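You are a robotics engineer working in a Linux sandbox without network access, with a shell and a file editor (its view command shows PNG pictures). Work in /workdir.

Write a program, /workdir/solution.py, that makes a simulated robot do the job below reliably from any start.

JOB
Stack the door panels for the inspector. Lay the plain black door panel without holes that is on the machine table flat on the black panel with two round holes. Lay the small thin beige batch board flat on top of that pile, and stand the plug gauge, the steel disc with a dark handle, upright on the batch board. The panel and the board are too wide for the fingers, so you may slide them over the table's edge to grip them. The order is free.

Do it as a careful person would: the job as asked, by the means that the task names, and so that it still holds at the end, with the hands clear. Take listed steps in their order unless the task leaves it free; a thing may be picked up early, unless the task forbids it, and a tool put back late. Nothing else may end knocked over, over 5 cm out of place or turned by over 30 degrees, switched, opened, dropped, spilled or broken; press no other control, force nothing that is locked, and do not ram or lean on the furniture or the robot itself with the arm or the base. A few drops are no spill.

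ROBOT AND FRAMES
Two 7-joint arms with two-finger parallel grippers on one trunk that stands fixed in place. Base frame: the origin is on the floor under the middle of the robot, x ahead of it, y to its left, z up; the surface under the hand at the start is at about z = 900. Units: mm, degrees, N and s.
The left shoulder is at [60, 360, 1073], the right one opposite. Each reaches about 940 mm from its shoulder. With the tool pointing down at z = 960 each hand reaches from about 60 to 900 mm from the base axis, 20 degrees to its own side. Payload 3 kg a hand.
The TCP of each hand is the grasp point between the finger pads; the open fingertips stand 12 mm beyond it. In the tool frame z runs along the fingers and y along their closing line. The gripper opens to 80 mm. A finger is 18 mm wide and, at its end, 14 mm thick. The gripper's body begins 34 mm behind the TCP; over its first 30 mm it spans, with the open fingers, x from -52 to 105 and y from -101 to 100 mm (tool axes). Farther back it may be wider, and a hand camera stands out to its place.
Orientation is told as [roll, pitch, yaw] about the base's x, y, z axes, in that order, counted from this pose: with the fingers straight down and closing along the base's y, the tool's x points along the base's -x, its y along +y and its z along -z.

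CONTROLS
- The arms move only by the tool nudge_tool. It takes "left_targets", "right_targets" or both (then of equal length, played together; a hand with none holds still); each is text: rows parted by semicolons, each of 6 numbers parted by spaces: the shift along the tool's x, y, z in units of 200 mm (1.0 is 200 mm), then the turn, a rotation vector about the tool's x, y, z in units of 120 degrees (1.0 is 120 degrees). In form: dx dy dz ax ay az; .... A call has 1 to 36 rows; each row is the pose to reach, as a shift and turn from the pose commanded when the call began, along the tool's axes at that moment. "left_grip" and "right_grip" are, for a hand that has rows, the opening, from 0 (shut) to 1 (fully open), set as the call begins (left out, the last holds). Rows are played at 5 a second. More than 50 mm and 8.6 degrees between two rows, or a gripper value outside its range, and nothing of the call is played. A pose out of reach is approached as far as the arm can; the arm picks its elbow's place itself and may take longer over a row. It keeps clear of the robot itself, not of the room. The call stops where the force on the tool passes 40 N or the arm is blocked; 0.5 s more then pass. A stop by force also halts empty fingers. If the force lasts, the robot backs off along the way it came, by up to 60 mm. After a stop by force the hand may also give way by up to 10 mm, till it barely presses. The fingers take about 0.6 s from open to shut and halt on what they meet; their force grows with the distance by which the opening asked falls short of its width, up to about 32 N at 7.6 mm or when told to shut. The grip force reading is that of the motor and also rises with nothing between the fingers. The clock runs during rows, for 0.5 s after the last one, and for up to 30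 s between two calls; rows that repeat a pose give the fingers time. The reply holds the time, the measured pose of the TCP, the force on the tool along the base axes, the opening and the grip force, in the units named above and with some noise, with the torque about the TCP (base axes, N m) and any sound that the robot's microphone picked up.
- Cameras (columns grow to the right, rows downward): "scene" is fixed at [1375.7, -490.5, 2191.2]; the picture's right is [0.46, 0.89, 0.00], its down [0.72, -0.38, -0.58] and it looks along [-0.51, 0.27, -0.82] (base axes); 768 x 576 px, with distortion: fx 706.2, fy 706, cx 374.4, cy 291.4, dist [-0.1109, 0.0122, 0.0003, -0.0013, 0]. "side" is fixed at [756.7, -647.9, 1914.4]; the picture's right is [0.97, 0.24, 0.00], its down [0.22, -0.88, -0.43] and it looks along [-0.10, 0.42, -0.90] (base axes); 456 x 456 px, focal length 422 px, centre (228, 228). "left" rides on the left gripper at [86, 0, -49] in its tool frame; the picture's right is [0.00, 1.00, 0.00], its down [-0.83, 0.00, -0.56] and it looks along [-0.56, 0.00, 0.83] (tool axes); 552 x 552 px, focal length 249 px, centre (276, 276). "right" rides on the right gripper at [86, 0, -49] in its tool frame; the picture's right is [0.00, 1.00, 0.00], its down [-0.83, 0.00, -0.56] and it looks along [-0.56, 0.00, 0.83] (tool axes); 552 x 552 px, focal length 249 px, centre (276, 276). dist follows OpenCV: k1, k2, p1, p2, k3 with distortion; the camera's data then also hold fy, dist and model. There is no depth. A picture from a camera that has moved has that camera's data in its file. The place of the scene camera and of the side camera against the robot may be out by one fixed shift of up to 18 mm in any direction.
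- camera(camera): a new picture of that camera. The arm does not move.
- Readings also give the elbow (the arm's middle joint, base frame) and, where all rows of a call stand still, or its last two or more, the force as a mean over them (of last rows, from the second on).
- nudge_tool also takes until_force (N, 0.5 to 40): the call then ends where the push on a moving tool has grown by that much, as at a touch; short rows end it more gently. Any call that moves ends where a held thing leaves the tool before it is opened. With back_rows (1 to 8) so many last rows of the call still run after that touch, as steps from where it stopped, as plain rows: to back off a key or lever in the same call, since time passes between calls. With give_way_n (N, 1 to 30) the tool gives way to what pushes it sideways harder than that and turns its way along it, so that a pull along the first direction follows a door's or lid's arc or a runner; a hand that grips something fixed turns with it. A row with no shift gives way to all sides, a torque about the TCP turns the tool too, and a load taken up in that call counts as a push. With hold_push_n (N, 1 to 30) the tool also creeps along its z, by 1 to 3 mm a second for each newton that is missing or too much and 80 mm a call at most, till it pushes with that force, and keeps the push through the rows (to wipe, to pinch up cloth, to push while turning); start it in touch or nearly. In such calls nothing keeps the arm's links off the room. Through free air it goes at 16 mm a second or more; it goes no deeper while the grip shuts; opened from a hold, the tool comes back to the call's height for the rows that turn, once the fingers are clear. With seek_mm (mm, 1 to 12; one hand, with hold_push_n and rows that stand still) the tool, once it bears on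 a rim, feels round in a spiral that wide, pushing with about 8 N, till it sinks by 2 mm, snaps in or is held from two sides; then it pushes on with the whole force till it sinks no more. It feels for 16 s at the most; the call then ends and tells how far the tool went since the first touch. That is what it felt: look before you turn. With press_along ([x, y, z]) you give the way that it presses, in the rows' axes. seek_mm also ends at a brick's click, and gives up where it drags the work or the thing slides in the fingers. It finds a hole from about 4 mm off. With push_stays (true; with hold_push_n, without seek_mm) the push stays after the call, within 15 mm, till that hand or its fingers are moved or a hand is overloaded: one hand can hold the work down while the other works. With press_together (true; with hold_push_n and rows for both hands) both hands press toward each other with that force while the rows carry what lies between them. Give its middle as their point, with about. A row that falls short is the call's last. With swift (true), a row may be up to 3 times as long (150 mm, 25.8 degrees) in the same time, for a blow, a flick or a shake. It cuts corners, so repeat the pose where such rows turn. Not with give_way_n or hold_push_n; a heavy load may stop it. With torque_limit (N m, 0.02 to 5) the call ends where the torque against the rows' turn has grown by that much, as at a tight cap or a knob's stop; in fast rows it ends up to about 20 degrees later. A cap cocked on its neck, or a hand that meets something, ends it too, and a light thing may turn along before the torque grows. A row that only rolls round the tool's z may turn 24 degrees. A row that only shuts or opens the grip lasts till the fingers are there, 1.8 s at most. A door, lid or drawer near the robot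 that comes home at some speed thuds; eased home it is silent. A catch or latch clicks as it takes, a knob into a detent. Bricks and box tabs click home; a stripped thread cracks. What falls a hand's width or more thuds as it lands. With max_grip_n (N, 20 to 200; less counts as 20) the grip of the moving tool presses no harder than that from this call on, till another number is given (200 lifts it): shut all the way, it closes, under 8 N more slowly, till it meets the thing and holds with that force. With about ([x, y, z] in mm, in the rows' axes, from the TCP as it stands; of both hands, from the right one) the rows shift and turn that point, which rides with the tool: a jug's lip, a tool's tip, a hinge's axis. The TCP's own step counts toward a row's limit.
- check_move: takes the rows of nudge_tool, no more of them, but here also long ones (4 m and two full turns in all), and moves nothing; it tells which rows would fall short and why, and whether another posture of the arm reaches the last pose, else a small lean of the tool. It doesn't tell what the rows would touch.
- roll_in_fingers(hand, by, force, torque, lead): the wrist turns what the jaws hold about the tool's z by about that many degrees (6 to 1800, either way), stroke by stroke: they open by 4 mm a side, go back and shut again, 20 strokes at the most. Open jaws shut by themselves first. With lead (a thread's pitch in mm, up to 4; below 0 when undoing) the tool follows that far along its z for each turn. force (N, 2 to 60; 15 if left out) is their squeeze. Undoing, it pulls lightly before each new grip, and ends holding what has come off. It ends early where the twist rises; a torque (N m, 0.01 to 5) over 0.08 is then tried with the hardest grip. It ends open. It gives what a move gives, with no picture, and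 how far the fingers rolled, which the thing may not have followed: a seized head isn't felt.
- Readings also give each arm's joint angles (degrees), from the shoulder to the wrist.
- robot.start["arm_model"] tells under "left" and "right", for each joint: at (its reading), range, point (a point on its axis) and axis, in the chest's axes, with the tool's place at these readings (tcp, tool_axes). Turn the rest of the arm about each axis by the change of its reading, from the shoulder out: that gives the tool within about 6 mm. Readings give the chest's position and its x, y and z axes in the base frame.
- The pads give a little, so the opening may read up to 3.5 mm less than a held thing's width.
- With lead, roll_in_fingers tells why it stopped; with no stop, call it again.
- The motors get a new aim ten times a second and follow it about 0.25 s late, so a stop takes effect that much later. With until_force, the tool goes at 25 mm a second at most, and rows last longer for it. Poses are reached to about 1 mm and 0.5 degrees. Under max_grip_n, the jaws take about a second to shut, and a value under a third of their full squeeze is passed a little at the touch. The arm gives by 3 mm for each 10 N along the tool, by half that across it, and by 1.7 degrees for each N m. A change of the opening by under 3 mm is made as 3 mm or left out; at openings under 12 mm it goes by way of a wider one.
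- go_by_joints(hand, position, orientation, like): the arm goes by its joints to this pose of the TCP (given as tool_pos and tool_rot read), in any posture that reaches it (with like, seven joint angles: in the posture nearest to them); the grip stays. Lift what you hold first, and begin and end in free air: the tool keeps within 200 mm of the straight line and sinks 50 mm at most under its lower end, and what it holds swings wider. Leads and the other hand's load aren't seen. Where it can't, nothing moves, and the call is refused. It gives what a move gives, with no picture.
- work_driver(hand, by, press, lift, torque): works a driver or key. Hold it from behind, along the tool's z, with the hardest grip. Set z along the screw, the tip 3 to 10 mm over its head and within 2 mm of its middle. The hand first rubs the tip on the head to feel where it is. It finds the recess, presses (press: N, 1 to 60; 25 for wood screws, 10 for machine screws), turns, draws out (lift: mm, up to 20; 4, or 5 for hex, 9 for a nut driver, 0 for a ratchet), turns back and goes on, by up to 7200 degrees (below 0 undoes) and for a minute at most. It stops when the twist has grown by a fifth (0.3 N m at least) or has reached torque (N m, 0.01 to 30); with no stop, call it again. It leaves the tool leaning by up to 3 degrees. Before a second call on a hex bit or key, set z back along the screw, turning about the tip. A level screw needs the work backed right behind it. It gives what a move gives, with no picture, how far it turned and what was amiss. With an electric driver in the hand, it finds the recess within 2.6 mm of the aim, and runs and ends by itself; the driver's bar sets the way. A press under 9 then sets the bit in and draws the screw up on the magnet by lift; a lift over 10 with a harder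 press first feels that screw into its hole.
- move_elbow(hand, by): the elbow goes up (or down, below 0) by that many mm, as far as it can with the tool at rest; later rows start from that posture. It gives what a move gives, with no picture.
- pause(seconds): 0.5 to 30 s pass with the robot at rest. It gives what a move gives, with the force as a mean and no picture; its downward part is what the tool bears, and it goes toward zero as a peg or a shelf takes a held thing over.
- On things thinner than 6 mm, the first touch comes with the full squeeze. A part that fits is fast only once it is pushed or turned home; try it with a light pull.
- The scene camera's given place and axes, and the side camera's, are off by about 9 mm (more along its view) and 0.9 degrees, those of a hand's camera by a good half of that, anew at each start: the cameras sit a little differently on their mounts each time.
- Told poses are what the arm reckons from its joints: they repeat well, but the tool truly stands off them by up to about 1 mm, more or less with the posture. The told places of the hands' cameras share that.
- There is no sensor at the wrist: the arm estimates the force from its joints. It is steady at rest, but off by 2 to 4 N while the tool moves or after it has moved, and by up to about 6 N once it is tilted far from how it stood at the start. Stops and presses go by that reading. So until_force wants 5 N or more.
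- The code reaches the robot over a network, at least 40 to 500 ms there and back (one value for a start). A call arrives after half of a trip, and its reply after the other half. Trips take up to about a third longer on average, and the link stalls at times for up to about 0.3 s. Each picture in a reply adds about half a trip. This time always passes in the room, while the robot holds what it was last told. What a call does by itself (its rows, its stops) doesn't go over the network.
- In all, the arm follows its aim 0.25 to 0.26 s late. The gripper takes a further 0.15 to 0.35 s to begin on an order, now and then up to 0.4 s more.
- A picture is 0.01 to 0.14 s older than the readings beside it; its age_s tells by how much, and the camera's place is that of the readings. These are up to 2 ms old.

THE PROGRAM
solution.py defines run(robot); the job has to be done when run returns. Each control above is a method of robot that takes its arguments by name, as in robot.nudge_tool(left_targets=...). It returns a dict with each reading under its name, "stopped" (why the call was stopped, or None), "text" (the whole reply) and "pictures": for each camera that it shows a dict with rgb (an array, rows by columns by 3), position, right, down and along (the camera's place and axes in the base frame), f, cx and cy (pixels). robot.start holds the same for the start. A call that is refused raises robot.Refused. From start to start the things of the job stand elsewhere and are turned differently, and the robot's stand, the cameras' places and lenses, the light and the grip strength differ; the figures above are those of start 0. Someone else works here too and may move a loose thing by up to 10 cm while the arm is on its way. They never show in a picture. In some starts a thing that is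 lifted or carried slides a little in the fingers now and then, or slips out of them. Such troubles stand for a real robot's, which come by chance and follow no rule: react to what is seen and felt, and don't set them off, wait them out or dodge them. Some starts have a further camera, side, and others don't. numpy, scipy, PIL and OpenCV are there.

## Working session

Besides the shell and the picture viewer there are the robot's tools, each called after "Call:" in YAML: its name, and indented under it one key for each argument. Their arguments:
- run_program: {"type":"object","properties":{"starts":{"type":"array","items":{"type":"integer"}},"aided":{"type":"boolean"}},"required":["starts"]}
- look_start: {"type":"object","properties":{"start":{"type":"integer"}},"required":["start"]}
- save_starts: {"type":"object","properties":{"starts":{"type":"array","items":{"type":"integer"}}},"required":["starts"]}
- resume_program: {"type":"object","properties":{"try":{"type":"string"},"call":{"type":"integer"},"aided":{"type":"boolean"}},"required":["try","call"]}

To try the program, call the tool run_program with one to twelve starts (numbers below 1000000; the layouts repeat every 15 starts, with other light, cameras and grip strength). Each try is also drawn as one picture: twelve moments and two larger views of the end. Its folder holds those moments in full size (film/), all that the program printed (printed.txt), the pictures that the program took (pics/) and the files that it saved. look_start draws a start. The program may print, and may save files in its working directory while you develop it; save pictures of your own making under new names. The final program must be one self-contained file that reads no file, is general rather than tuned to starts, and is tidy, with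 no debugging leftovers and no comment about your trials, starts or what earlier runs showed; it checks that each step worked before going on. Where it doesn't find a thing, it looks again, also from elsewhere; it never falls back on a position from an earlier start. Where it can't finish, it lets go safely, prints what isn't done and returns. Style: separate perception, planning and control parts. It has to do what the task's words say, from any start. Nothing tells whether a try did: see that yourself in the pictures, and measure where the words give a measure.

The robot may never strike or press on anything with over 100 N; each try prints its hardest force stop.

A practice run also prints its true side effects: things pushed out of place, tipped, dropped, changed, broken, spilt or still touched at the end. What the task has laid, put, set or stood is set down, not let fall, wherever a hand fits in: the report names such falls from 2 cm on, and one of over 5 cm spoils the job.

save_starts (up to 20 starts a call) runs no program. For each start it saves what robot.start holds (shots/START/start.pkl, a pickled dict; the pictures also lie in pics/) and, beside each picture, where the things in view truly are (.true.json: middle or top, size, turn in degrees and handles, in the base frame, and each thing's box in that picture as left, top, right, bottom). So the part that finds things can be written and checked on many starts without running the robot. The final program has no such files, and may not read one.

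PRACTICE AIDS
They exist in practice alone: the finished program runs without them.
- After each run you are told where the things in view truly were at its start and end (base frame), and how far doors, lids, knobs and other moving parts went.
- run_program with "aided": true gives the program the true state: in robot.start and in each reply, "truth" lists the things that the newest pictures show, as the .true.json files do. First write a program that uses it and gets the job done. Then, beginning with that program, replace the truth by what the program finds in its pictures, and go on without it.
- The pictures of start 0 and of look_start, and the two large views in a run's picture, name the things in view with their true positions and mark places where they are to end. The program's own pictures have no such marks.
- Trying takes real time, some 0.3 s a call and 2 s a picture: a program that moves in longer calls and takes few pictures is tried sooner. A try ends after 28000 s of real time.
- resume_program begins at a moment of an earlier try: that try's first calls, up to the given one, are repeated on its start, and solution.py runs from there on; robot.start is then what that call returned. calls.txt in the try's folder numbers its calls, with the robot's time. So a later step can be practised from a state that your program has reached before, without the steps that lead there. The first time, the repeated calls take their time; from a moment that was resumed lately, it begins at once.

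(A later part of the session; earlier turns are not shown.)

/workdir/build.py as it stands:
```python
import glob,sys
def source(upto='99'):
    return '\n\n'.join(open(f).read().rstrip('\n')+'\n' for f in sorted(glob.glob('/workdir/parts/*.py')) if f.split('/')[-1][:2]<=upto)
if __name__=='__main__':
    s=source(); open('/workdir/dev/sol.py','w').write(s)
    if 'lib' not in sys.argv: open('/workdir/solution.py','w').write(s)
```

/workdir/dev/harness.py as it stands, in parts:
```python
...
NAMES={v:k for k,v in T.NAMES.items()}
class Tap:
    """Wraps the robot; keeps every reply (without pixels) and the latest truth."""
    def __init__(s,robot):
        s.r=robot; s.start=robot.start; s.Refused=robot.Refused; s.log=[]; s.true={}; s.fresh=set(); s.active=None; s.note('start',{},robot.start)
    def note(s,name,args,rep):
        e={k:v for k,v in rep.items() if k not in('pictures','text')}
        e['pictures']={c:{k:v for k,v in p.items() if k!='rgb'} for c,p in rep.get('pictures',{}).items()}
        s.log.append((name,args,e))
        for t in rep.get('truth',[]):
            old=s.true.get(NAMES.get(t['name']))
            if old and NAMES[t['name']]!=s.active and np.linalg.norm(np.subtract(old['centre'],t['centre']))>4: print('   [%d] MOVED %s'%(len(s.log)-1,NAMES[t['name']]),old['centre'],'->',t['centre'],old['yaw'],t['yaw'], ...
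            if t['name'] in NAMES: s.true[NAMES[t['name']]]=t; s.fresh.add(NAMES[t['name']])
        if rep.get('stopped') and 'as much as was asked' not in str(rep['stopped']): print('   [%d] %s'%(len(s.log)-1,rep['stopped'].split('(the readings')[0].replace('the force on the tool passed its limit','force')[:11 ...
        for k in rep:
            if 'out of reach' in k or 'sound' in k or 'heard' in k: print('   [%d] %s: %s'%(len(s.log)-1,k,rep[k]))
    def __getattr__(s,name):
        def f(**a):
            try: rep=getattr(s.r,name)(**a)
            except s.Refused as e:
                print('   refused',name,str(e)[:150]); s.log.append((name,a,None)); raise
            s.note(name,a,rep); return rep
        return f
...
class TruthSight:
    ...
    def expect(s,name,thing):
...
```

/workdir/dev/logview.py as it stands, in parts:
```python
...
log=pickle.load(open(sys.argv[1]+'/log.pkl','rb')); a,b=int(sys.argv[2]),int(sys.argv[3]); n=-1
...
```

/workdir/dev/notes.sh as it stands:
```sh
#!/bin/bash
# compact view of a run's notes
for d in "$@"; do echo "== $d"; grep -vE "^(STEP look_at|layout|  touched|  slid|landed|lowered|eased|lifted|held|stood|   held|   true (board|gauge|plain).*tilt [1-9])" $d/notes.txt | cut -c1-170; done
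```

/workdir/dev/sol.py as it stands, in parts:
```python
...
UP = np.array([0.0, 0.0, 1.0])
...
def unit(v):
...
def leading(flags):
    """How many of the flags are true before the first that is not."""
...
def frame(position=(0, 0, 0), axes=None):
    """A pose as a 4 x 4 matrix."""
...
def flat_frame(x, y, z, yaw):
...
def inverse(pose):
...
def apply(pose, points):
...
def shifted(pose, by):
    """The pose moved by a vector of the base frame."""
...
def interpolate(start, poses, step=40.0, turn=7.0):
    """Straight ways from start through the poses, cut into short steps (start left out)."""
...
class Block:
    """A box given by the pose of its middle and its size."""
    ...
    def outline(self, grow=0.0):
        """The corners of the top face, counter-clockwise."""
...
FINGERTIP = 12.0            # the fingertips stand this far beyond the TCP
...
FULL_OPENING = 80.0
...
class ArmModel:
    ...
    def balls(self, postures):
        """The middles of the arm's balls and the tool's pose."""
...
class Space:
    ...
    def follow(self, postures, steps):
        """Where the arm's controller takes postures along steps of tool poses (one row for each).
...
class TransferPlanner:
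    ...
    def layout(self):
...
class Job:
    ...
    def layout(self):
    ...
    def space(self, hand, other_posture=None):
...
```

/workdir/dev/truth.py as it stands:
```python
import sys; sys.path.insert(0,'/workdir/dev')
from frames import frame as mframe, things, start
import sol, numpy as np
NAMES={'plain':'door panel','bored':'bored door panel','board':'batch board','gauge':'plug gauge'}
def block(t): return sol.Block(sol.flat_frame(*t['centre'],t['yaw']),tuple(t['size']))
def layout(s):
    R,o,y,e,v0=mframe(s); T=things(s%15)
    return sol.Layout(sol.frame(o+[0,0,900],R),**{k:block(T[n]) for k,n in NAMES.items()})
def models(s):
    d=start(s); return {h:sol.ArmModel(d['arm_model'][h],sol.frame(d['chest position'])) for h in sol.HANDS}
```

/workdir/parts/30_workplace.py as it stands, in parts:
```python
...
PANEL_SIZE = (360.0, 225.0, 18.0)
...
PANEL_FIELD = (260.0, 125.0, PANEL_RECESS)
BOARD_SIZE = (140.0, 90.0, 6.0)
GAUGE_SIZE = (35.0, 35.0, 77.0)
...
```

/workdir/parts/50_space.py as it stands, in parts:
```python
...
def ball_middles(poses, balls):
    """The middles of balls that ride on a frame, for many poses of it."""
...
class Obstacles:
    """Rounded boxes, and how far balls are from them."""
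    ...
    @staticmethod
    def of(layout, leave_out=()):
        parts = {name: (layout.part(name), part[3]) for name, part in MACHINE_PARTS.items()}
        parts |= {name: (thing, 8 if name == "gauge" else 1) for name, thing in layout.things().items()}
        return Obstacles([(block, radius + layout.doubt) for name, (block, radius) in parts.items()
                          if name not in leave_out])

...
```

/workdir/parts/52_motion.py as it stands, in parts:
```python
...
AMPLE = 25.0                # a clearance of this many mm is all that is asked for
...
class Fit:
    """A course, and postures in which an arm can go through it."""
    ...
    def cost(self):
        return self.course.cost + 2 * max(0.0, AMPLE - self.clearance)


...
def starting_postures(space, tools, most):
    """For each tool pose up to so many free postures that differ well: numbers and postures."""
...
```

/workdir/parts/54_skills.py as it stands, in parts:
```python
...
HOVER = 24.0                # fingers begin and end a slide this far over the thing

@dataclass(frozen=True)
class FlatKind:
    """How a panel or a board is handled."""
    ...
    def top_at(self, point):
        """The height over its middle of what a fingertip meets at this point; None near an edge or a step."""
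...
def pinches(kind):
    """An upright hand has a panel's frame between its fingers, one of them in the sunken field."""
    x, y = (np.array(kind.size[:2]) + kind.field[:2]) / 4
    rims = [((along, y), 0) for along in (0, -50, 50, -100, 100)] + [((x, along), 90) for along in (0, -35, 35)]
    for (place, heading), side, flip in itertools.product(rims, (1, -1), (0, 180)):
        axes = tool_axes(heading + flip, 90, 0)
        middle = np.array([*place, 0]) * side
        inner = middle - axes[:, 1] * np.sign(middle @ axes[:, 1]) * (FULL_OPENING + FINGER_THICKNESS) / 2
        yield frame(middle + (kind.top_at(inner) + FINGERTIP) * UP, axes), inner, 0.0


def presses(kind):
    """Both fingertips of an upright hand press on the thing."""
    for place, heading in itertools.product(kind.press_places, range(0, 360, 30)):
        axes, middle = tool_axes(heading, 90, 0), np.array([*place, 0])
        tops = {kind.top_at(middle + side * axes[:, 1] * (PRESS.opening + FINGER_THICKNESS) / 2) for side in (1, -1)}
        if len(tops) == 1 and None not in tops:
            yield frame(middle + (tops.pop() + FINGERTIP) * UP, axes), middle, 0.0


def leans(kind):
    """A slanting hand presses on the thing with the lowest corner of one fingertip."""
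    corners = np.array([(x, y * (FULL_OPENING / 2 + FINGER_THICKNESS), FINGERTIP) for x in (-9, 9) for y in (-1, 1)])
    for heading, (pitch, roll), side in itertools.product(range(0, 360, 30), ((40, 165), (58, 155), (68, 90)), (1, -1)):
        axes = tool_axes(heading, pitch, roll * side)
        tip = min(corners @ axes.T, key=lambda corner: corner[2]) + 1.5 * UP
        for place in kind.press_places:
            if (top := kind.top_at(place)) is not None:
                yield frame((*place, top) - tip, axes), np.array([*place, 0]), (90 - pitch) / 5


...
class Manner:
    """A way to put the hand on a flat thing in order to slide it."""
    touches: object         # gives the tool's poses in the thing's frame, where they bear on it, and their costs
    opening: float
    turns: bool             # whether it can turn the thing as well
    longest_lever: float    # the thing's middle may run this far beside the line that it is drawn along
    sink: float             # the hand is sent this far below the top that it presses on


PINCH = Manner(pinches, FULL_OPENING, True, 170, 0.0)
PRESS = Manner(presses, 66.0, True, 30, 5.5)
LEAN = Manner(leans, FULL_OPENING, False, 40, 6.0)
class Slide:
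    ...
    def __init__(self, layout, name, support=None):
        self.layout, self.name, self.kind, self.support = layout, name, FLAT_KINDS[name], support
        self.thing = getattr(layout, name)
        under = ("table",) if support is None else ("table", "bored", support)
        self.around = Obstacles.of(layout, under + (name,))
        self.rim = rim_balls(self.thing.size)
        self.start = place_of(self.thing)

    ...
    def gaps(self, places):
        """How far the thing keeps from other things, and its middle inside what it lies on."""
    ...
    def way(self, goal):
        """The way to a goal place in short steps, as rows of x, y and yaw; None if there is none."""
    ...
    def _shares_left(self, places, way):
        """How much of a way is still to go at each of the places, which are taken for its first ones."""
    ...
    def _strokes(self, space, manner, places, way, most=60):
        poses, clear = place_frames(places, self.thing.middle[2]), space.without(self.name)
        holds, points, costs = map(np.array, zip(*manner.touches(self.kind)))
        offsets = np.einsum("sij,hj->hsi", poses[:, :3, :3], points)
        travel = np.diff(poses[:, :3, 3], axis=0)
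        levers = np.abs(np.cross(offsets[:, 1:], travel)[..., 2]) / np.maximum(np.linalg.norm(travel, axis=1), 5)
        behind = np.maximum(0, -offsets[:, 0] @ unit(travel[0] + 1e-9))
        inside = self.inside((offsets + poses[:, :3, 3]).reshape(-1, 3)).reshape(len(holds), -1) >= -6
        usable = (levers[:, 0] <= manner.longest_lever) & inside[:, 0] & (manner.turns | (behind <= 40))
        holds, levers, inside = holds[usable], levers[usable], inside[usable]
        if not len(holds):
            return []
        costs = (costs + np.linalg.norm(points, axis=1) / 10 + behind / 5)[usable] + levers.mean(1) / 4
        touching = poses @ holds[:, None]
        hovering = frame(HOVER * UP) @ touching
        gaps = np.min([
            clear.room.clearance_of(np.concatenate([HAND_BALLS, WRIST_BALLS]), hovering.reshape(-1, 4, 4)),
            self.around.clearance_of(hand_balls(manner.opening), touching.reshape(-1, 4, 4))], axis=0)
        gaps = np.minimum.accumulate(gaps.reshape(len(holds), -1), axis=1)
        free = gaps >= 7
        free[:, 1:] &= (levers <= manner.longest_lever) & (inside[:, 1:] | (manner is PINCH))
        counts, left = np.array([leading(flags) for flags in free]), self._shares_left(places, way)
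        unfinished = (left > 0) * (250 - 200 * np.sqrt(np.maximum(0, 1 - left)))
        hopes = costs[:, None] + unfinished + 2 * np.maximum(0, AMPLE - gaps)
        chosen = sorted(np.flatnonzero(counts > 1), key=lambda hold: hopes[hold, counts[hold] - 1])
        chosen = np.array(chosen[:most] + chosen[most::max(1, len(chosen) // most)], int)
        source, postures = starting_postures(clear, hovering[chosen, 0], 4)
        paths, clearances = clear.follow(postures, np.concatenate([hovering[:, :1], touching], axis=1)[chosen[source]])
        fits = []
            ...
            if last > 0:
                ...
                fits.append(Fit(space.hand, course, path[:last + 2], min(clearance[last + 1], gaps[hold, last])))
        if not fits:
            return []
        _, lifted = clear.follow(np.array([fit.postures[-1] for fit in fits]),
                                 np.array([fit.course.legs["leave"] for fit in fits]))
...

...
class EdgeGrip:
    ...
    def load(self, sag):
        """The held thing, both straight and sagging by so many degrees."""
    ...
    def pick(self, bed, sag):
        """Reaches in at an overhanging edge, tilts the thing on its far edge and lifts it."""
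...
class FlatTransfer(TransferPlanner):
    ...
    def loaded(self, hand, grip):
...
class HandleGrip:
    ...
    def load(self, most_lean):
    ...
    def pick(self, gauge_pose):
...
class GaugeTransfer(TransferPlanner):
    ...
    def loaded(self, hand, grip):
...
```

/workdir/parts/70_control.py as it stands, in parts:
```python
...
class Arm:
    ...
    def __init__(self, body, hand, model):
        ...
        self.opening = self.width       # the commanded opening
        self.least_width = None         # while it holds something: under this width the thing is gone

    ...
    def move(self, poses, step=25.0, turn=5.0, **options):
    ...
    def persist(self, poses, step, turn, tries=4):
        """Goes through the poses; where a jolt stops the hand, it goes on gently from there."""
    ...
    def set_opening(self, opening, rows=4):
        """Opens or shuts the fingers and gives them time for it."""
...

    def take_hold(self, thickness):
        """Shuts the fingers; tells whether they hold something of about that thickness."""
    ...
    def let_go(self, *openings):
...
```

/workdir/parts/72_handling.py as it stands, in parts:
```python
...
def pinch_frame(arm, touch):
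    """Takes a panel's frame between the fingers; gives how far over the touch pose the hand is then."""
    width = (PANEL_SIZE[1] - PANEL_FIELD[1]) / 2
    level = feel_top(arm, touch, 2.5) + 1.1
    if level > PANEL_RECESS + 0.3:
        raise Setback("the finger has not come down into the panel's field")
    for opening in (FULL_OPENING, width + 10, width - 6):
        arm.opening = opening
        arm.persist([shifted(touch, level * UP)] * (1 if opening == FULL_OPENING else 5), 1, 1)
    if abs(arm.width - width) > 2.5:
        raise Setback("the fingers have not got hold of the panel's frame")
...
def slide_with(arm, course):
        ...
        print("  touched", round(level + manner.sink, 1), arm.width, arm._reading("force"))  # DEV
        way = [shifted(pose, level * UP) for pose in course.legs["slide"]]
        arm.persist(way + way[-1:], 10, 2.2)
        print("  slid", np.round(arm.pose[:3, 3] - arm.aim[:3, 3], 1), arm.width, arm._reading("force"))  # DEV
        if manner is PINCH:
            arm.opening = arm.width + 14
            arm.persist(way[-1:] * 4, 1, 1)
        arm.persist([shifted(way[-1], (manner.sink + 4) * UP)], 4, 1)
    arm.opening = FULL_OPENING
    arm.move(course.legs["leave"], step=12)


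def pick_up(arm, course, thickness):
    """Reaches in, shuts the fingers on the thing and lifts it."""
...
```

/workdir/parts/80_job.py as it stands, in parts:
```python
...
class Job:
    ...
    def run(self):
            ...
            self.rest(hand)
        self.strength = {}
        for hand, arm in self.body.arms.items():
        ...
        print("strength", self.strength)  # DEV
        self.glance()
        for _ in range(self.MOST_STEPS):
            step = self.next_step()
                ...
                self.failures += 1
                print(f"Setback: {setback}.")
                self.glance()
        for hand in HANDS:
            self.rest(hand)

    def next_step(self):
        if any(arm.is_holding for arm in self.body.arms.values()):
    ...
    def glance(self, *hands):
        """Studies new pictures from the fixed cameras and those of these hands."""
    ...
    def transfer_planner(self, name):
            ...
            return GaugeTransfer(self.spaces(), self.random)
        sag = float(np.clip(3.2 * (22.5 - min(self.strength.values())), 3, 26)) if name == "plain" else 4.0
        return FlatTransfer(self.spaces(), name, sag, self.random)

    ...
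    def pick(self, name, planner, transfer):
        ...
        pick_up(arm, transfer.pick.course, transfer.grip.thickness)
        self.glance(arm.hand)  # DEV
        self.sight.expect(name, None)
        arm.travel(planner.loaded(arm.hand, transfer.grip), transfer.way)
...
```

```bash
cd /workdir && python3 dev/logview.py runs/024_start12 214 226 "plug gauge"; python3 dev/logview.py runs/024_start12 256 263 "plug gauge"; echo; python3 dev/logview.py runs/024_start14 248 258 "plug gauge"; echo; python3 dev/logview.py runs/024_start14 70 75 "door panel"; for s in 1 2 34 7; do grep -E "MOVED|stopped|reach|heard|refused|true (plain|board).*tilt 0|stroke|transfer|strength" runs/024_start$s/notes.txt | cut -c1-130 | sed 's/tilt 0 off//; s/steps; goal.*cl/cl/'; echo; done
```

```text
214 nudge r 4 t 354.3 p [844.2, -26.1, 989.7] r [0, -34, 0] F [1, 1, 0] w 80.0 ([856.0, -26.0, 938.0], 9.0, 0) 
215 nudge r 7 t 356.3 p [816.2, -25.4, 1050.3] r [0, -34, 0] F [1, 0, -3] w 80.0 ([856.0, -26.0, 938.0], 9.0, 0) 
216 camera {'camera': 'scene'} ([856.0, -26.0, 938.0], 9.0, 0)
217 camera {'camera': 'side'} ([856.0, -26.0, 938.0], 9.0, 0)
218 nudge r 8 t 359.8 p [805.6, -11.3, 1060.8] r [-28, -18, 51] F [2, 1, -1] w 80.0 ([856.0, -26.0, 938.0], 9.0, 0) 
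219 go_by r [70, 72, -83, 67, 59, 60, -62] t 361.1 p [798.1, -3.2, 1066.2] r [-32, -4, 71] F [0, 0, -1] w 80.0 ([856.0, -26.0, 938.0], 9.0, 0) 
220 nudge r 4 t 362.6 p [790.6, 4.8, 1070.4] r [-31, 11, 90] F [0, 0, -2] w 80.0 ([856.0, -26.0, 938.0], 9.0, 0) 
221 go_by r [72, 75, -88, 63, 58, 67, -105] t 363.9 p [781.4, 12.8, 1074.6] r [-24, 24, 110] F [1, 0, 0] w 80.0 ([856.0, -26.0, 938.0], 9.0, 0) 
222 nudge r 4 t 365.4 p [770.3, 22.3, 1079.4] r [-9, 34, 136] F [1, 0, 0] w 80.0 ([856.0, -26.0, 938.0], 9.0, 0) 
223 go_by r [73, 77, -92, 61, 57, 72, -137] t 366.5 p [765.4, 26.1, 1081.1] r [0, 35, 150] F [1, 0, -1] w 80.0 ([856.0, -26.0, 938.0], 9.0, 0) 
224 camera {'camera': 'scene'} ([856.0, -26.0, 938.0], 9.0, 0)
225 camera {'camera': 'right'} ([856.0, -26.0, 938.0], 9.0, 0)
226 camera {'camera': 'side'} ([856.0, -26.0, 938.0], 9.0, 0)
256 go_by l [63, 60, -60, 59, 46, 54, -61] t 416.9 p [791.4, -63.8, 1069.7] r [27, -11, -79] F [3, 1, 1] w 79.5 ([852.0, -25.0, 938.0], 9.0, 0) 
257 go_by l [64, 64, -66, 53, 44, 62, -84] t 418.2 p [776.7, -79.5, 1073.0] r [27, 8, -102] F [4, 1, 2] w 79.5 ([852.0, -25.0, 938.0], 9.0, 0) 
258 nudge l 4 t 419.6 p [771.2, -78.2, 1076.8] r [20, 22, -120] F [1, 3, 1] w 79.5 ([852.0, -25.0, 938.0], 9.0, 0) 
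259 go_by l [65, 70, -76, 45, 40, 72, -120] t 420.9 p [764.0, -77.3, 1080.7] r [5, 33, -144] F [0, 1, 2] w 79.5 ([852.0, -25.0, 938.0], 9.0, 0) 
260 nudge l 1 t 421.8 p [760.7, -77.0, 1081.3] r [0, 35, -150] F [3, 1, 1] w 79.5 ([852.0, -25.0, 938.0], 9.0, 0) 
261 camera {'camera': 'scene'} ([852.0, -25.0, 938.0], 9.0, 0)
262 camera {'camera': 'left'} ([852.0, -25.0, 938.0], 9.0, 0)
263 camera {'camera': 'side'} ([852.0, -25.0, 938.0], 9.0, 0)


70 nudge r 5 t 107.8 p [349.3, 279.9, 927.9] r [0, 0, 156] F [-1, 2, -1] w 60.0 ([476.0, 319.0, 909.0], -24.0, 0) 
71 nudge r 5 t 109.8 p [349.2, 279.8, 927.8] r [0, 0, 156] F [-2, 2, -2] w 49.4 ([476.0, 319.0, 909.0], -24.0, 0) 
72 nudge r 36 t 117.5 p [281.5, 136.9, 927.2] r [0, 0, 107] F [-1, 3, -3] w 53.4 ([404.0, 91.0, 909.0], -63.0, 0) 
73 nudge r 3 t 118.7 p [282.9, 123.0, 927.6] r [0, 0, 106] F [-2, 3, -2] w 50.8 ([398.0, 65.0, 909.0], -69.0, 0) 
74 nudge r 4 t 120.5 p [282.9, 123.0, 927.6] r [0, 0, 105] F [-4, 2, 0] w 64.8 ([398.0, 64.0, 909.0], -70.0, 0) 
75 nudge r 1 t 121.2 p [282.8, 123.1, 932.2] r [0, 0, 105] F [0, -1, -4] w 64.8 ([398.0, 64.0, 909.0], -70.0, 0) 
   [2] MOVED plain [714.0, -177.0, 909.0] -> [883.0, 778.0, 1052.0] 116.0 -44.0 0
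   [3] MOVED plain [883.0, 778.0, 1052.0] -> [714.0, -177.0, 909.0] -44.0 116.0 0
   [3] MOVED plain [714.0, -177.0, 909.0] -> [883.0, 778.0, 1052.0] 116.0 -44.0 0
   [3] MOVED plain [883.0, 778.0, 1052.0] -> [885.0, 778.0, 1034.0] -44.0 -45.0 0
   [3] MOVED plain [885.0, 778.0, 1034.0] -> [883.0, 778.0, 1016.0] -45.0 -44.0 0
   [3] MOVED plain [883.0, 778.0, 1016.0] -> [885.0, 779.0, 980.0] -44.0 -45.0 0
   [3] MOVED plain [885.0, 779.0, 980.0] -> [885.0, 778.0, 962.0] -45.0 -44.0 0
   [4] MOVED plain [885.0, 778.0, 962.0] -> [714.0, -177.0, 909.0] -44.0 116.0 0
   [4] MOVED plain [714.0, -177.0, 909.0] -> [883.0, 778.0, 1052.0] 116.0 -44.0 0
   [5] MOVED plain [883.0, 778.0, 1052.0] -> [714.0, -177.0, 909.0] -44.0 116.0 0
strength {'left': 21.3, 'right': 21.2}
   [48] MOVED plain [714.0, -177.0, 909.0] -> [883.0, 778.0, 1052.0] 116.0 -44.0 0
   [48] MOVED plain [883.0, 778.0, 1052.0] -> [885.0, 778.0, 1034.0] -44.0 -45.0 0
   [48] MOVED plain [885.0, 778.0, 1034.0] -> [883.0, 778.0, 1016.0] -45.0 -44.0 0
   [48] MOVED plain [883.0, 778.0, 1016.0] -> [883.0, 778.0, 998.0] -44.0 -45.0 0
   [48] MOVED plain [883.0, 778.0, 998.0] -> [885.0, 779.0, 980.0] -45.0 -45.0 0
   [48] MOVED plain [885.0, 779.0, 980.0] -> [885.0, 778.0, 962.0] -45.0 -44.0 0
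   [48] MOVED plain [885.0, 778.0, 962.0] -> [883.0, 780.0, 944.0] -44.0 -44.0 0
   [48] MOVED plain [883.0, 780.0, 944.0] -> [883.0, 779.0, 926.0] -44.0 -45.0 0
   [48] MOVED plain [883.0, 779.0, 926.0] -> [884.0, 779.0, 908.0] -45.0 -44.0 0
   [48] MOVED plain [884.0, 779.0, 908.0] -> [883.0, 779.0, 890.0] -44.0 -44.0 0
   [49] MOVED plain [883.0, 779.0, 890.0] -> [714.0, -177.0, 909.0] -44.0 116.0 0
   [49] MOVED plain [714.0, -177.0, 909.0] -> [883.0, 778.0, 1052.0] 116.0 -44.0 0
   [49] MOVED plain [883.0, 778.0, 1052.0] -> [885.0, 778.0, 1034.0] -44.0 -45.0 0
   [49] MOVED plain [885.0, 778.0, 1034.0] -> [883.0, 778.0, 1016.0] -45.0 -44.0 0
   [49] MOVED plain [883.0, 778.0, 1016.0] -> [883.0, 778.0, 998.0] -44.0 -45.0 0
   [49] MOVED plain [883.0, 778.0, 998.0] -> [885.0, 779.0, 980.0] -45.0 -45.0 0
   [49] MOVED plain [885.0, 779.0, 980.0] -> [885.0, 778.0, 962.0] -45.0 -44.0 0
   [49] MOVED plain [885.0, 778.0, 962.0] -> [883.0, 780.0, 944.0] -44.0 -44.0 0
   [49] MOVED plain [883.0, 780.0, 944.0] -> [883.0, 779.0, 926.0] -44.0 -45.0 0
   [49] MOVED plain [883.0, 779.0, 926.0] -> [884.0, 779.0, 908.0] -45.0 -44.0 0
   [49] MOVED plain [884.0, 779.0, 908.0] -> [883.0, 779.0, 890.0] -44.0 -44.0 0
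   [49] MOVED plain [883.0, 779.0, 890.0] -> [884.0, 777.0, 872.0] -44.0 -45.0 0
   [49] MOVED plain [884.0, 777.0, 872.0] -> [883.0, 777.0, 854.0] -45.0 -45.0 0
   [50] MOVED plain [883.0, 777.0, 854.0] -> [714.0, -177.0, 909.0] -45.0 116.0 0
  stroke left pinches 16 cl 38 from thing [155.  35.  19.]
   true plain [603.0, -235.0, 909.0] 59.0  ([15.5, -45.1, 0.0], 14.0) u 93
  stroke left pinches 5 cl 27 from thing [-50.  88.  19.]
   true plain [543.0, -228.0, 909.0] 48.0  ([7.5, 2.3, 0.0], 3.0) u 45
  stroke left pinches 1 cl 44 from thing [-155.   35.   19.]
   true plain [544.0, -226.0, 909.0] 47.0  ([2.1, 3.0, 0.0], 2.0) u 44
  transfer right {'roll': 90, 'tilt': 30} 23 24 10.0
   [112] MOVED plain [544.0, -226.0, 909.0] -> [883.0, 778.0, 1052.0] 47.0 -44.0 0
   [112] MOVED plain [883.0, 778.0, 1052.0] -> [885.0, 778.0, 1034.0] -44.0 -45.0 0
   [112] MOVED plain [885.0, 778.0, 1034.0] -> [883.0, 778.0, 1016.0] -45.0 -44.0 0
   [112] MOVED plain [883.0, 778.0, 1016.0] -> [883.0, 778.0, 998.0] -44.0 -45.0 0
   [113] MOVED plain [883.0, 778.0, 998.0] -> [544.0, -226.0, 909.0] -45.0 47.0 0
   [113] MOVED plain [544.0, -226.0, 909.0] -> [883.0, 778.0, 1052.0] 47.0 -44.0 0
   [113] MOVED plain [883.0, 778.0, 1052.0] -> [885.0, 778.0, 1034.0] -44.0 -45.0 0
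   [113] MOVED plain [885.0, 778.0, 1034.0] -> [883.0, 778.0, 1016.0] -45.0 -44.0 0
   [113] MOVED plain [883.0, 778.0, 1016.0] -> [883.0, 778.0, 998.0] -44.0 -45.0 0
   [113] MOVED plain [883.0, 778.0, 998.0] -> [885.0, 779.0, 980.0] -45.0 -45.0 0
   [113] MOVED plain [885.0, 779.0, 980.0] -> [885.0, 778.0, 962.0] -45.0 -44.0 0
   [113] MOVED plain [885.0, 778.0, 962.0] -> [883.0, 780.0, 944.0] -44.0 -44.0 0
   [113] MOVED plain [883.0, 780.0, 944.0] -> [883.0, 779.0, 926.0] -44.0 -45.0 0
   [113] MOVED plain [883.0, 779.0, 926.0] -> [884.0, 779.0, 908.0] -45.0 -44.0 0
   [113] MOVED plain [884.0, 779.0, 908.0] -> [883.0, 779.0, 890.0] -44.0 -44.0 0
   [114] MOVED plain [883.0, 779.0, 890.0] -> [544.0, -226.0, 909.0] -44.0 47.0 0
   [114] MOVED plain [544.0, -226.0, 909.0] -> [883.0, 778.0, 1052.0] 47.0 -44.0 0
   [114] MOVED plain [883.0, 778.0, 1052.0] -> [885.0, 778.0, 1034.0] -44.0 -45.0 0
   [114] MOVED plain [885.0, 778.0, 1034.0] -> [883.0, 778.0, 1016.0] -45.0 -44.0 0
   [114] MOVED plain [883.0, 778.0, 1016.0] -> [883.0, 778.0, 998.0] -44.0 -45.0 0
   [114] MOVED plain [883.0, 778.0, 998.0] -> [885.0, 779.0, 980.0] -45.0 -45.0 0
   [114] MOVED plain [885.0, 779.0, 980.0] -> [885.0, 778.0, 962.0] -45.0 -44.0 0
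   [114] MOVED plain [885.0, 778.0, 962.0] -> [883.0, 780.0, 944.0] -44.0 -44.0 0
   [114] MOVED plain [883.0, 780.0, 944.0] -> [883.0, 779.0, 926.0] -44.0 -45.0 0
   [114] MOVED plain [883.0, 779.0, 926.0] -> [884.0, 779.0, 908.0] -45.0 -44.0 0
   [114] MOVED plain [884.0, 779.0, 908.0] -> [883.0, 779.0, 890.0] -44.0 -44.0 0
   [115] MOVED plain [883.0, 779.0, 890.0] -> [544.0, -226.0, 909.0] -44.0 47.0 0
   true plain [353.0, -632.0, 927.0] -166.0  ([0.5, 7.2, 0.0], 0.0) u 197
  stroke right presses 8 cl 37 from thing [ 0.  0. 15.]
   true board [-12.0, -764.0, 903.0] 137.0  ([-0.7, 0.7, 0.0], 2.0) u 32
  transfer right {'roll': 90, 'tilt': 50} 26 41 4.4
   true board [355.0, -632.0, 936.0] 24.0  ([-3.8, 0.8, -0.6], 0.0) u 198
  transfer right {'pitch': 90, 'roll': 0, 'short': 0.0, 'below_top': 22.0} 39 41 0.0

strength {'left': 33.3, 'right': 32.1}
  stroke left leans 8 cl 13 from thing [-11. -20.  30.]
   true plain [123.0, 628.0, 909.0] 71.0  ([3.4, -11.0, 0.0], 14.0) u 31
  stroke left pinches 5 cl 24 from thing [50. 88. 19.]
   true plain [88.0, 654.0, 909.0] 93.0  ([-1.9, -0.7, 0.0], 0.0) u 25
  transfer left {'roll': -90, 'tilt': 30} 19 17 10.0
   true plain [550.0, 370.0, 927.0] 133.0  ([3.1, 10.6, 0.0], 0.0) u 151
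  stroke left leans 10 cl 24 from thing [-49.   5.  28.]
   true board [697.0, 54.0, 903.0] 59.0  ([-0.6, -0.7, 0.0], -30.0) u 31
  transfer left {'roll': 90, 'tilt': 50} 43 39 4.4
   true board [549.0, 369.0, 936.0] 123.0  ([-2.3, 1.4, -0.6], 0.0) u 149
  transfer left {'pitch': 48, 'roll': 0, 'short': 0.0, 'below_top': 22.0} 24 44 13.92913818359375

strength {'left': 14.4, 'right': 16.7}
  stroke right pinches 10 cl 33 from thing [100.  88.  19.]
   true plain [636.0, -233.0, 909.0] 77.0  ([21.3, -27.9, 0.0], 17.0) u 64
  stroke right pinches 7 cl 41 from thing [-50.  87.  19.]
   true plain [595.0, -238.0, 909.0] 53.0  ([12.5, 8.5, 0.0], 8.0) u 39
  transfer right {'roll': 90, 'tilt': 50} 41 32 0.0
   true plain [372.0, -610.0, 927.0] -150.0  ([0.3, 1.5, 0.0], 0.0) u 144
  stroke right presses 8 cl 31 from thing [ 0. 20. 15.]
   true board [26.0, -791.0, 903.0] 149.0  ([-0.6, -0.0, 0.0], -1.0) u 28
  transfer right {'roll': 90, 'tilt': 50} 37 42 0.0
   true board [373.0, -609.0, 936.0] -150.0  ([-0.6, 0.4, -0.6], 0.0) u 144
  transfer right {'pitch': 56, 'roll': 0, 'short': 0.0, 'below_top': 22.0} 27 45 0.0

strength {'left': 26.7, 'right': 28.5}
   [34] MOVED plain [827.0, -116.0, 909.0] -> [989.0, 814.0, 1052.0] -166.0 -44.0 0
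   [35] MOVED plain [989.0, 814.0, 1052.0] -> [827.0, -116.0, 909.0] -44.0 -166.0 0
  stroke right pinches 7 cl 22 from thing [155. -35.  19.]
   true plain [748.0, -102.0, 909.0] -136.0  ([1.0, 3.5, 0.0], -1.0) u 51
  transfer right {'roll': -90, 'tilt': 30} 44 23 44.0
   true plain [462.0, -580.0, 927.0] -163.0  ([0.1, 7.4, 0.0], 0.0) u 187
  stroke right pinches 5 cl 41 from thing [ -0. -88.  19.]
   true plain [464.0, -592.0, 927.0] -143.0  ([2.0, 0.9, 0.0], -2.0) u 197
  stroke right presses 7 cl 41 from thing [ 0.  0. 15.]
   true board [53.0, -763.0, 903.0] 150.0  ([0.3, 0.7, 0.0], 0.0) u 27
  transfer right {'roll': 90, 'tilt': 50} 40 41 4.4
   true board [462.0, -593.0, 936.0] -153.0  ([-4.2, 0.0, -0.6], 0.0) u 196
  transfer right {'pitch': 90, 'roll': 0, 'short': 0.0, 'below_top': 22.0} 48 44 0.0
```

```bash
cd /workdir && python3 - <<'EOF'
p='dev/harness.py'; s=open(p).read()
s=s.replace("""        for t in rep.get('truth',[]):
            old=""","""        e['truth']=[t for t in rep.get('truth',[]) if t['name'] in NAMES and not on_trolley(s,t,rep)]
        for t in e['truth']:
            old=""")
s=s.replace("len(s.log)-1","s.n").replace("        s.log.append((name,args,e))\n","        s.log.append((name,args,e)); s.n+=1\n").replace("s.active=None; s.note(","s.active=None; s.n=-1; s.note(")
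s=s.replace("s.log.append((name,a,None)); raise","s.log.append((name,a,None)); s.n+=1; raise")
s=s.replace("class Tap:","""def on_trolley(tap,t,rep):
    if t['name']!='door panel': return False
    if not hasattr(tap,'machine') or callable(tap.machine):
        c=[x['centre'] for x in rep['truth'] if x['name']=='bored door panel'][0]
        tap.number=int(np.argmin([np.linalg.norm(T.layout(k).bored.middle-c) for k in range(15)])); tap.machine=T.layout(tap.number).machine
    return apply(inverse(tap.machine),t['centre'])[1]>650
class Tap:""")
open(p,'w').write(s)
EOF
python3 dev/logview.py runs/024_start12 207 214 "plug gauge"; python3 dev/logview.py runs/024_start12 245 250 "plug gauge"; echo; python3 dev/logview.py runs/024_start14 234 244 "plug gauge"
```

```text
207 go_by r [66, 74, -76, 68, 69, 49, 1] t 343.6 p [831.1, -26.6, 1002.3] r [0, -34, 0] F [1, -1, 1] w 80.0 ([864.0, -26.0, 938.0], 11.0, 0) 
208 camera {'camera': 'scene'} ([864.0, -26.0, 938.0], 11.0, 0)
209 camera {'camera': 'right'} ([864.0, -26.0, 938.0], 11.0, 0)
210 camera {'camera': 'side'} ([864.0, -26.0, 938.0], 11.0, 0)
   expect gauge
211 nudge r 12 t 348.0 p [863.8, -25.6, 954.7] r [0, -34, 0] F [0, 0, 1] w 80.0 ([864.0, -26.0, 938.0], 11.0, 0) 
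212 nudge r 7 t 350.6 p [863.7, -25.1, 954.5] r [0, -34, 0] F [0, 0, 2] w 20.9 ([864.0, -25.0, 939.0], 11.0, 0) 
213 nudge r 4 t 352.1 p [844.1, -26.0, 990.0] r [0, -34, 0] F [1, 1, -1] w 0.0 ([856.0, -26.0, 938.0], 9.0, 0) stopped in row 4 (right h
214 nudge r 4 t 354.3 p [844.2, -26.1, 989.7] r [0, -34, 0] F [1, 1, 0] w 80.0 ([856.0, -26.0, 938.0], 9.0, 0) 
245 camera {'camera': 'scene'} ([856.0, -26.0, 938.0], 9.0, 0)
246 camera {'camera': 'left'} ([856.0, -26.0, 938.0], 9.0, 0)
247 camera {'camera': 'side'} ([856.0, -26.0, 938.0], 9.0, 0)
   expect gauge
248 nudge l 12 t 404.8 p [856.1, -25.7, 954.9] r [0, -34, -20] F [3, 0, 1] w 80.0 ([856.0, -26.0, 938.0], 9.0, 0) 
249 nudge l 7 t 407.4 p [856.2, -25.7, 954.9] r [0, -34, -20] F [4, 1, 2] w 20.9 ([856.0, -26.0, 939.0], 9.0, 0) 
250 nudge l 4 t 408.9 p [837.4, -19.2, 989.9] r [0, -34, -20] F [4, 2, 1] w 0.0 ([852.0, -25.0, 938.0], 9.0, 0) stopped in row 4 (left ha

234 camera {'camera': 'scene'} ([610.0, -10.0, 938.0], 62.0, 0)
235 camera {'camera': 'right'} ([610.0, -10.0, 938.0], 62.0, 0)
236 camera {'camera': 'side'} ([610.0, -10.0, 938.0], 62.0, 0)
   expect gauge
237 nudge r 12 t 390.5 p [610.4, -9.7, 954.4] r [0, 0, 120] F [-2, 0, 1] w 80.0 ([610.0, -10.0, 938.0], 62.0, 0) 
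238 nudge r 7 t 393.1 p [610.4, -9.7, 954.5] r [0, 0, 120] F [-2, 0, 1] w 20.9 ([610.0, -10.0, 939.0], 62.0, 0) 
239 nudge r 4 t 394.5 p [610.0, -10.0, 995.7] r [0, 0, 120] F [-2, 0, -4] w 20.9 ([610.0, -10.0, 980.0], 62.0, 0) 
240 camera {'camera': 'scene'} ([610.0, -10.0, 980.0], 62.0, 0)
241 camera {'camera': 'right'} ([610.0, -10.0, 980.0], 62.0, 0)
242 camera {'camera': 'side'} ([610.0, -10.0, 980.0], 62.0, 0)
   expect gauge
243 nudge r 15 t 396.8 p [676.4, -126.5, 1010.7] r [0, 0, 120] F [-2, 2, -1] w 0.0 ([660.0, -92.0, 939.0], 55.0, 0) stopped in row 8 (right h
244 camera {'camera': 'scene'} ([660.0, -92.0, 938.0], 55.0, 0)
```

```bash
cd /workdir && python3 - <<'EOF'
p='parts/54_skills.py'; s=open(p).read()
s=s.replace("yield frame(middle + (kind.top_at(inner) + FINGERTIP) * UP, axes), inner, 0.0","yield frame(middle + (kind.top_at(inner) + FINGERTIP) * UP, axes), middle, inner, 0.0")
s=s.replace("yield frame(middle + (tops.pop() + FINGERTIP) * UP, axes), middle, 0.0","yield frame(middle + (tops.pop() + FINGERTIP) * UP, axes), middle, middle, np.linalg.norm(place) / 3")
s=s.replace("""        for place in kind.press_places:
            if (top := kind.top_at(place)) is not None:
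                yield frame((*place, top) - tip, axes), np.array([*place, 0]), (90 - pitch) / 5
""","""        for point in np.column_stack([kind.press_places, np.zeros(len(kind.press_places))]):
            if (top := kind.top_at(point)) is not None:
                yield frame(point + top * UP - tip, axes), point, point, np.linalg.norm(point) / 10 + (90 - pitch) / 5
""")
s=s.replace("""    touches: object         # gives the tool's poses in the thing's frame, where they bear on it, and their costs
""","""    touches: object         # gives tool poses in the thing's frame, where they draw it and press it, and their costs
""")
s=s.replace("""    longest_lever: float    # the thing's middle may run this far beside the line that it is drawn along
""","""    longest_lever: float    # it bears the torque of the thing's friction at so many mm
""")
s=s.replace("True, 170, 0.0)","True, 330, 0.0)").replace("True, 30, 5.5)","True, 95, 5.5)")
a=s.index("        holds, points, costs = map(np.array"); b=s.index("        touching = poses @ holds[:, None]")
s=s[:a]+'''        holds, drawn, pressed, costs = map(np.array, zip(*manner.touches(self.kind)))
        drawn, pressed = ball_middles(poses, drawn), ball_middles(poses, pressed)
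        corners = ball_middles(poses, apply(inverse(self.thing.pose), self.thing.outline()))
        drags = unit(np.diff(corners, axis=0) + 1e-9) / 4
        levers = np.abs(np.cross(corners[1:], drags).sum(1)[:, None] - np.cross(drawn[1:], drags.sum(1)[:, None]))[..., 2].T
        behind = np.maximum(0, (poses[0, :3, 3] - drawn[0]) @ drags[0].sum(0))
        inside = self.inside(pressed.reshape(-1, 3)).reshape(len(places), -1).T >= -6
        usable = (levers[:, 0] <= manner.longest_lever) & inside[:, 0] & (manner.turns | (behind <= 40))
        holds, levers, inside = holds[usable], levers[usable], inside[usable]
        if not len(holds):
            return []
        costs = (costs + behind / 8)[usable] + levers.mean(1) / 3
'''+s[b:]
s=s.replace("""        self.around = Obstacles.of(layout, under + (name,))
""","""        self.around = Obstacles.of(layout, under + (name,), gauge_margin=26)
""")
open(p,'w').write(s)
p='parts/50_space.py'; s=open(p).read()
s=s.replace("def of(layout, leave_out=()):","def of(layout, leave_out=(), gauge_margin=8):").replace('(thing, 8 if name == "gauge" else 1)','(thing, gauge_margin if name == "gauge" else 1)')
open(p,'w').write(s)

p='parts/72_handling.py'; s=open(p).read()
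s=s.replace('''    width = (PANEL_SIZE[1] - PANEL_FIELD[1]) / 2
''','').replace("(FULL_OPENING, width + 10, width - 6)","(FULL_OPENING, FRAME_WIDTH + 10, FRAME_WIDTH - np.clip(150 / arm.strength, 5, 9))").replace("abs(arm.width - width) > 2.5","abs(arm.width - FRAME_WIDTH) > 2.5")
s=s.replace('''        way = [shifted(pose, level * UP) for pose in course.legs["slide"]]
        arm.persist(way + way[-1:], 10, 2.2)
''','''        way = interpolate(arm.aim, [shifted(pose, level * UP) for pose in course.legs["slide"]], 10, 2.2)
        for part in np.array_split(way, math.ceil(len(way) / 12)):
            arm.persist(part, 11, 2.5)
            if manner is PINCH and abs(arm.width - FRAME_WIDTH) > 2.5:
                break
''').replace("arm.persist(way[-1:] * 4, 1, 1)","arm.persist([part[-1]] * 4, 1, 1)").replace("arm.persist([shifted(way[-1], (manner.sink + 4) * UP)], 4, 1)","arm.persist([shifted(part[-1], (manner.sink + 4) * UP)], 4, 1)")
s=s.replace('''    arm.move(course.legs["leave"], step=12)


def pick_up''','''    arm.move([shifted(part[-1], (HOVER - level) * UP)], step=12)


def pick_up''')
open(p,'w').write(s)
p='parts/30_workplace.py'; s=open(p).read()
s=s.replace("BOARD_SIZE =","FRAME_WIDTH = (PANEL_SIZE[1] - PANEL_FIELD[1]) / 2\nBOARD_SIZE ="); open(p,'w').write(s)
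p='parts/70_control.py'; s=open(p).read()
s=s.replace("""        self.least_width = None         # while""","""        self.strength = None            # the grip force that it reads when shut on nothing
        self.least_width = None         # while""")
s=s.replace('''    def take_hold(self''','''    def try_grip(self):
        self.set_opening(0.0, rows=6)
        self.strength = max(self.grip_force, 5.0)
        self.set_opening(FULL_OPENING)

    def take_hold(self''')
open(p,'w').write(s)
p='parts/80_job.py'; s=open(p).read()
a=s.index("        self.strength = {}"); b=s.index("        self.glance()\n        for _ in range(self.MOST_STEPS)")
s=s[:a]+'''            self.body.arms[hand].try_grip()
        print("strength", [arm.strength for arm in self.body.arms.values()])  # DEV
'''+s[b:]
s=s.replace("""        sag = float(np.clip(3.2 * (22.5 - min(self.strength.values())), 3, 26)) if name == "plain" else 4.0
""","""        strength = min(arm.strength for arm in self.body.arms.values())
        sag = float(np.clip(3.2 * (22.5 - strength), 3, 26)) if name == "plain" else 4.0
""")
s=s.replace('''                print(f"Setback: {setback}.")
                self.glance()
''','''                print(f"Setback: {setback}.")
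                self.note_loss()
                self.glance()
''')
s=s.replace('''    def next_step(self):''','''    def note_loss(self):
        """If the carried thing is gone from the hand, opens that and expects the thing below it."""
        if self.holding:
            name, planner, transfer = self.holding
            arm, size = self.body.arms[transfer.pick.hand], planner.thing.size
            if not arm.is_holding and getattr(self.layout, name) is None:
                arm.let_go(FULL_OPENING)
                x, y, _ = apply(arm.pose, planner.loaded(arm.hand, transfer.grip).load.balls[:, :3].mean(0))
                self.sight.expect(name, Block(flat_frame(x, y, self.layout.table_height + size[2] / 2, 0), size))

    def next_step(self):''')
s=s.replace("        self.glance(arm.hand)  # DEV\n","        self.glance(arm.hand)\n")
open(p,'w').write(s)
EOF
python3 build.py lib; export OMP_NUM_THREADS=1 OPENBLAS_NUM_THREADS=1; cd dev; (timeout 560 python3 plantest.py 0 1 2 3 4 5 6 7 > ../out/pt_a.txt 2>&1 &  timeout 560 python3 plantest.py 8 9 10 11 12 13 14 > ../out/pt_b.txt 2>&1; wait); cat ../out/pt_a.txt ../out/pt_b.txt | grep -v gauge | sed 's/spot.*| from//'; grep -h -c "gauge None" ../out/pt_?.txt
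```

```text
0 plain r r90 t30  (104,97,-112) > l90 c31 (43,7,-75) t 3.1
0 board r r90 t50  (206,-881,-113) > r90 c45 (27,-971,-165) t 4.4
1 plain r r-90 t50  (130,71,161) > r90 c21 (48,71,90) t 5.0
1 board r r90 t50  (54,-857,-140) > r90 c41 (31,-857,-180) t 3.1
2 plain l r-90 t30  (153,-82,12) > l40 c17 (25,8,12) > l90 c11 (25,8,48) t 6.8
2 board l r90 t50  (211,-903,44) > l58 c37 (31,-903,44) > l90 c42 (31,-903,0) t 4.1
3 plain r r90 t50  (162,27,119) > l90 c12 (43,-63,105) t 3.9
3 board r r90 t50  (61,-792,-17) > r58 c38 (31,-972,-17) > r90 c42 (31,-972,0) t 3.3
4 plain r r90 t50  (130,-12,150) > r90 c23 (43,-102,105) t 4.3
4 board r r90 t50  (136,-810,-176) > r90 c43 (31,-900,-180) t 2.9
5 plain l r-90 t50  (97,-40,-101) > l90 c42 (35,5,-120) t 4.2
5 board r r90 t50  (111,-944,-173) > r90 c42 (27,-1034,-165) t 3.9
6 plain r r90 t50  (136,55,-154) > l90 c7 (48,-305,-90) t 5.6
6 board r r90 t50  (71,-955,25) > r90 c43 (27,-1090,15) t 3.9
7 plain r r90 t50  (117,94,-121) > r90 c25 (43,49,-105) t 3.7
7 board r r90 t50  (82,-775,-160) > r90 c26 (27,-910,-165) t 2.9
8 plain r r90 t50  (137,73,-37) > l90 c36 (43,73,-75) t 4.3
8 board r r90 t50  (64,-901,-123) > r90 c44 (27,-946,-165) t 3.0
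9 plain r r-90 t50  (119,-73,-115) > l90 c32 (43,-73,-75) t 3.9
9 board r r90 t50  (72,-863,40) > r90 c45 (27,-908,15) t 3.1
10 plain l r-90 t50  (159,-5,-88) > l90 c42 (43,-50,-105) t 3.7
10 board l r90 t50  (57,-999,25) > r90 c41 (20,-954,-30) t 4.5
11 plain r r90 t50  (210,72,-98) > r40 c17 (43,-243,-98) > r90 c24 (43,-243,-75) t 5.8
11 board r r90 t50  (188,-880,23) > r90 c41 (20,-970,30) t 5.1
12 plain l r-90 t50  (128,-63,-58) > l90 c11 (35,27,-120) t 4.2
12 board l r-90 t50  (51,-769,-8) > l90 c38 (20,-769,-30) t 3.6
13 plain r r-90 t50  (123,-18,129) > l90 c36 (43,-63,105) t 3.4
13 board r r90 t50  (110,-774,-125) > r90 c44 (20,-864,-150) t 3.8
14 plain r r90 t50  (126,10,-24) > r90 c30 (43,-125,-75) t 4.1
14 board r r90 t50  (63,-720,67) > r90 c41 (20,-900,30) t 4.2
0
0
```

```bash
cd /workdir && python3 - <<'EOF'
p='parts/52_motion.py'; s=open(p).read()
s=s.replace('''@dataclass
class Course:''','''def tightness(clearance):
    """The cost of having less than ample clearance."""
    lack = np.clip(AMPLE - clearance, 0, 1e3)
    return 1.5 * lack + lack ** 2 / 5


@dataclass
class Course:''')
s=s.replace("self.course.cost + 2 * max(0.0, AMPLE - self.clearance)","self.course.cost + tightness(self.clearance)")
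open(p,'w').write(s)
p='parts/54_skills.py'; s=open(p).read()
a=s.index("        counts, left = np.array([leading(flags)"); b=s.index("        if not fits:\n            return []\n        _, lifted")
s=s[:a]+'''        left = self._shares_left(places, way)
        costs = costs[:, None] + (left > 0) * (250 - 200 * np.sqrt(np.maximum(0, 1 - left)))
        costs[~np.logical_and.accumulate(free, axis=1) | (np.arange(len(places)) == 0)] = np.inf
        hopes = (costs + tightness(gaps)).min(1)
        chosen = np.argsort(hopes)[:np.isfinite(hopes).sum()]
        chosen = np.concatenate([chosen[:most], chosen[most::max(1, len(chosen) // most)]])
        source, postures = starting_postures(clear, hovering[chosen, 0], 4)
        paths, clearances = clear.follow(postures, np.concatenate([hovering[:, :1], touching], axis=1)[chosen[source]])
        fits = []
        for hold, path, clearance in zip(chosen[source], paths, np.minimum(clearances[:, 1:], gaps[chosen[source]])):
            last = np.argmin(costs[hold] + tightness(clearance))
            if np.isfinite(costs[hold, last]) and clearance[last] >= 6:
                course = Course({"hover": [hovering[hold, 0]], "touch": [touching[hold, 0]],
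                                 "slide": list(touching[hold, 1:last + 1]), "leave": [hovering[hold, last]]},
                                costs[hold, last], manner.opening, manner, outcome=poses[last])
                fits.append(Fit(space.hand, course, path[:last + 2], clearance[last]))
'''+s[b:]
open(p,'w').write(s)
EOF
python3 build.py lib; export OMP_NUM_THREADS=1 OPENBLAS_NUM_THREADS=1; cd dev; (timeout 560 python3 plantest.py 0 1 2 3 4 5 6 7 > ../out/pt_a.txt 2>&1 &  timeout 560 python3 plantest.py 8 9 10 11 12 13 14 > ../out/pt_b.txt 2>&1; wait); cat ../out/pt_a.txt ../out/pt_b.txt | grep plain | sed 's/spot.*) cl/cl/; s/| lay head [-0-9]*/|/; s/| t1.*from//'; grep -h -c "gauge None" ../out/pt_?.txt; grep -h board ../out/pt_?.txt | grep -c NO
```

```text
0 plain r r90 t30 cl 28 | cost 10 cl 27 | carry 50 cl 20  (104,97,-112) > l90 c28 (43,7,-75) t 3.3
1 plain r r-90 t50 cl 43 | cost 0 cl 24 | carry 137 cl 13  (130,71,161) > r90 c21 (48,71,90) t 5.2
2 plain l r90 t30 cl 24 | cost 32 cl 35 | carry 57 cl 15  (153,-82,12) > l40 c24 (67,49,12) > l90 c18 (35,98,60) t 6.0
3 plain r r90 t50 cl 44 | cost 0 cl 25 | carry 58 cl 8  (162,27,119) > l40 c23 (43,-63,119) > l90 c40 (43,-63,105) t 4.3
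4 plain r r90 t50 cl 33 | cost 0 cl 37 | carry 48 cl 20  (130,-12,150) > r90 c23 (43,-102,105) t 4.5
5 plain l r-90 t50 cl 25 | cost 0 cl 42 | carry 117 cl 1  (97,-40,-101) > l90 c42 (35,5,-120) t 4.1
6 plain r r90 t50 cl 43 | cost 0 cl 40 | carry 23 cl 20  (136,55,-154) > l90 c26 (52,-285,-94) > r90 c39 (48,-305,-90) t 6.3
7 plain r r90 t50 cl 42 | cost 34 cl 29 | carry 63 cl 2  (117,94,-121) > r90 c25 (43,49,-105) t 3.8
8 plain r r90 t50 cl 36 | cost 0 cl 37 | carry 76 cl 14  (137,73,-37) > l90 c36 (43,73,-75) t 4.7
9 plain r r-90 t50 cl 38 | cost 0 cl 27 | carry 54 cl 14  (119,-73,-115) > l90 c32 (43,-73,-75) t 4.0
10 plain l r-90 t50 cl 25 | cost 0 cl 31 | carry 71 cl 9  (159,-5,-88) > l90 c42 (43,-50,-105) t 4.1
11 plain r r90 t50 cl 39 | cost 0 cl 22 | carry 89 cl 20  (210,72,-98) > l58 c36 (75,-184,-98) > r90 c41 (43,-243,-75) t 5.6
12 plain l r-90 t50 cl 18 | cost 22 cl 38 | carry 74 cl 2  (128,-63,-58) > l40 c30 (35,27,-58) > l90 c18 (35,27,-82) > l90 c15 (35,27,-106) > l90 c33 (35,27,-120) t 5.5
13 plain r r-90 t50 cl 33 | cost 0 cl 25 | carry 47 cl 9  (123,-18,129) > l90 c36 (43,-63,105) t 3.6
14 plain r r90 t50 cl 31 | cost 62 cl 37 | carry 55 cl 10  (126,10,-24) > r90 c30 (43,-125,-75) t 4.2
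0
0
0
```

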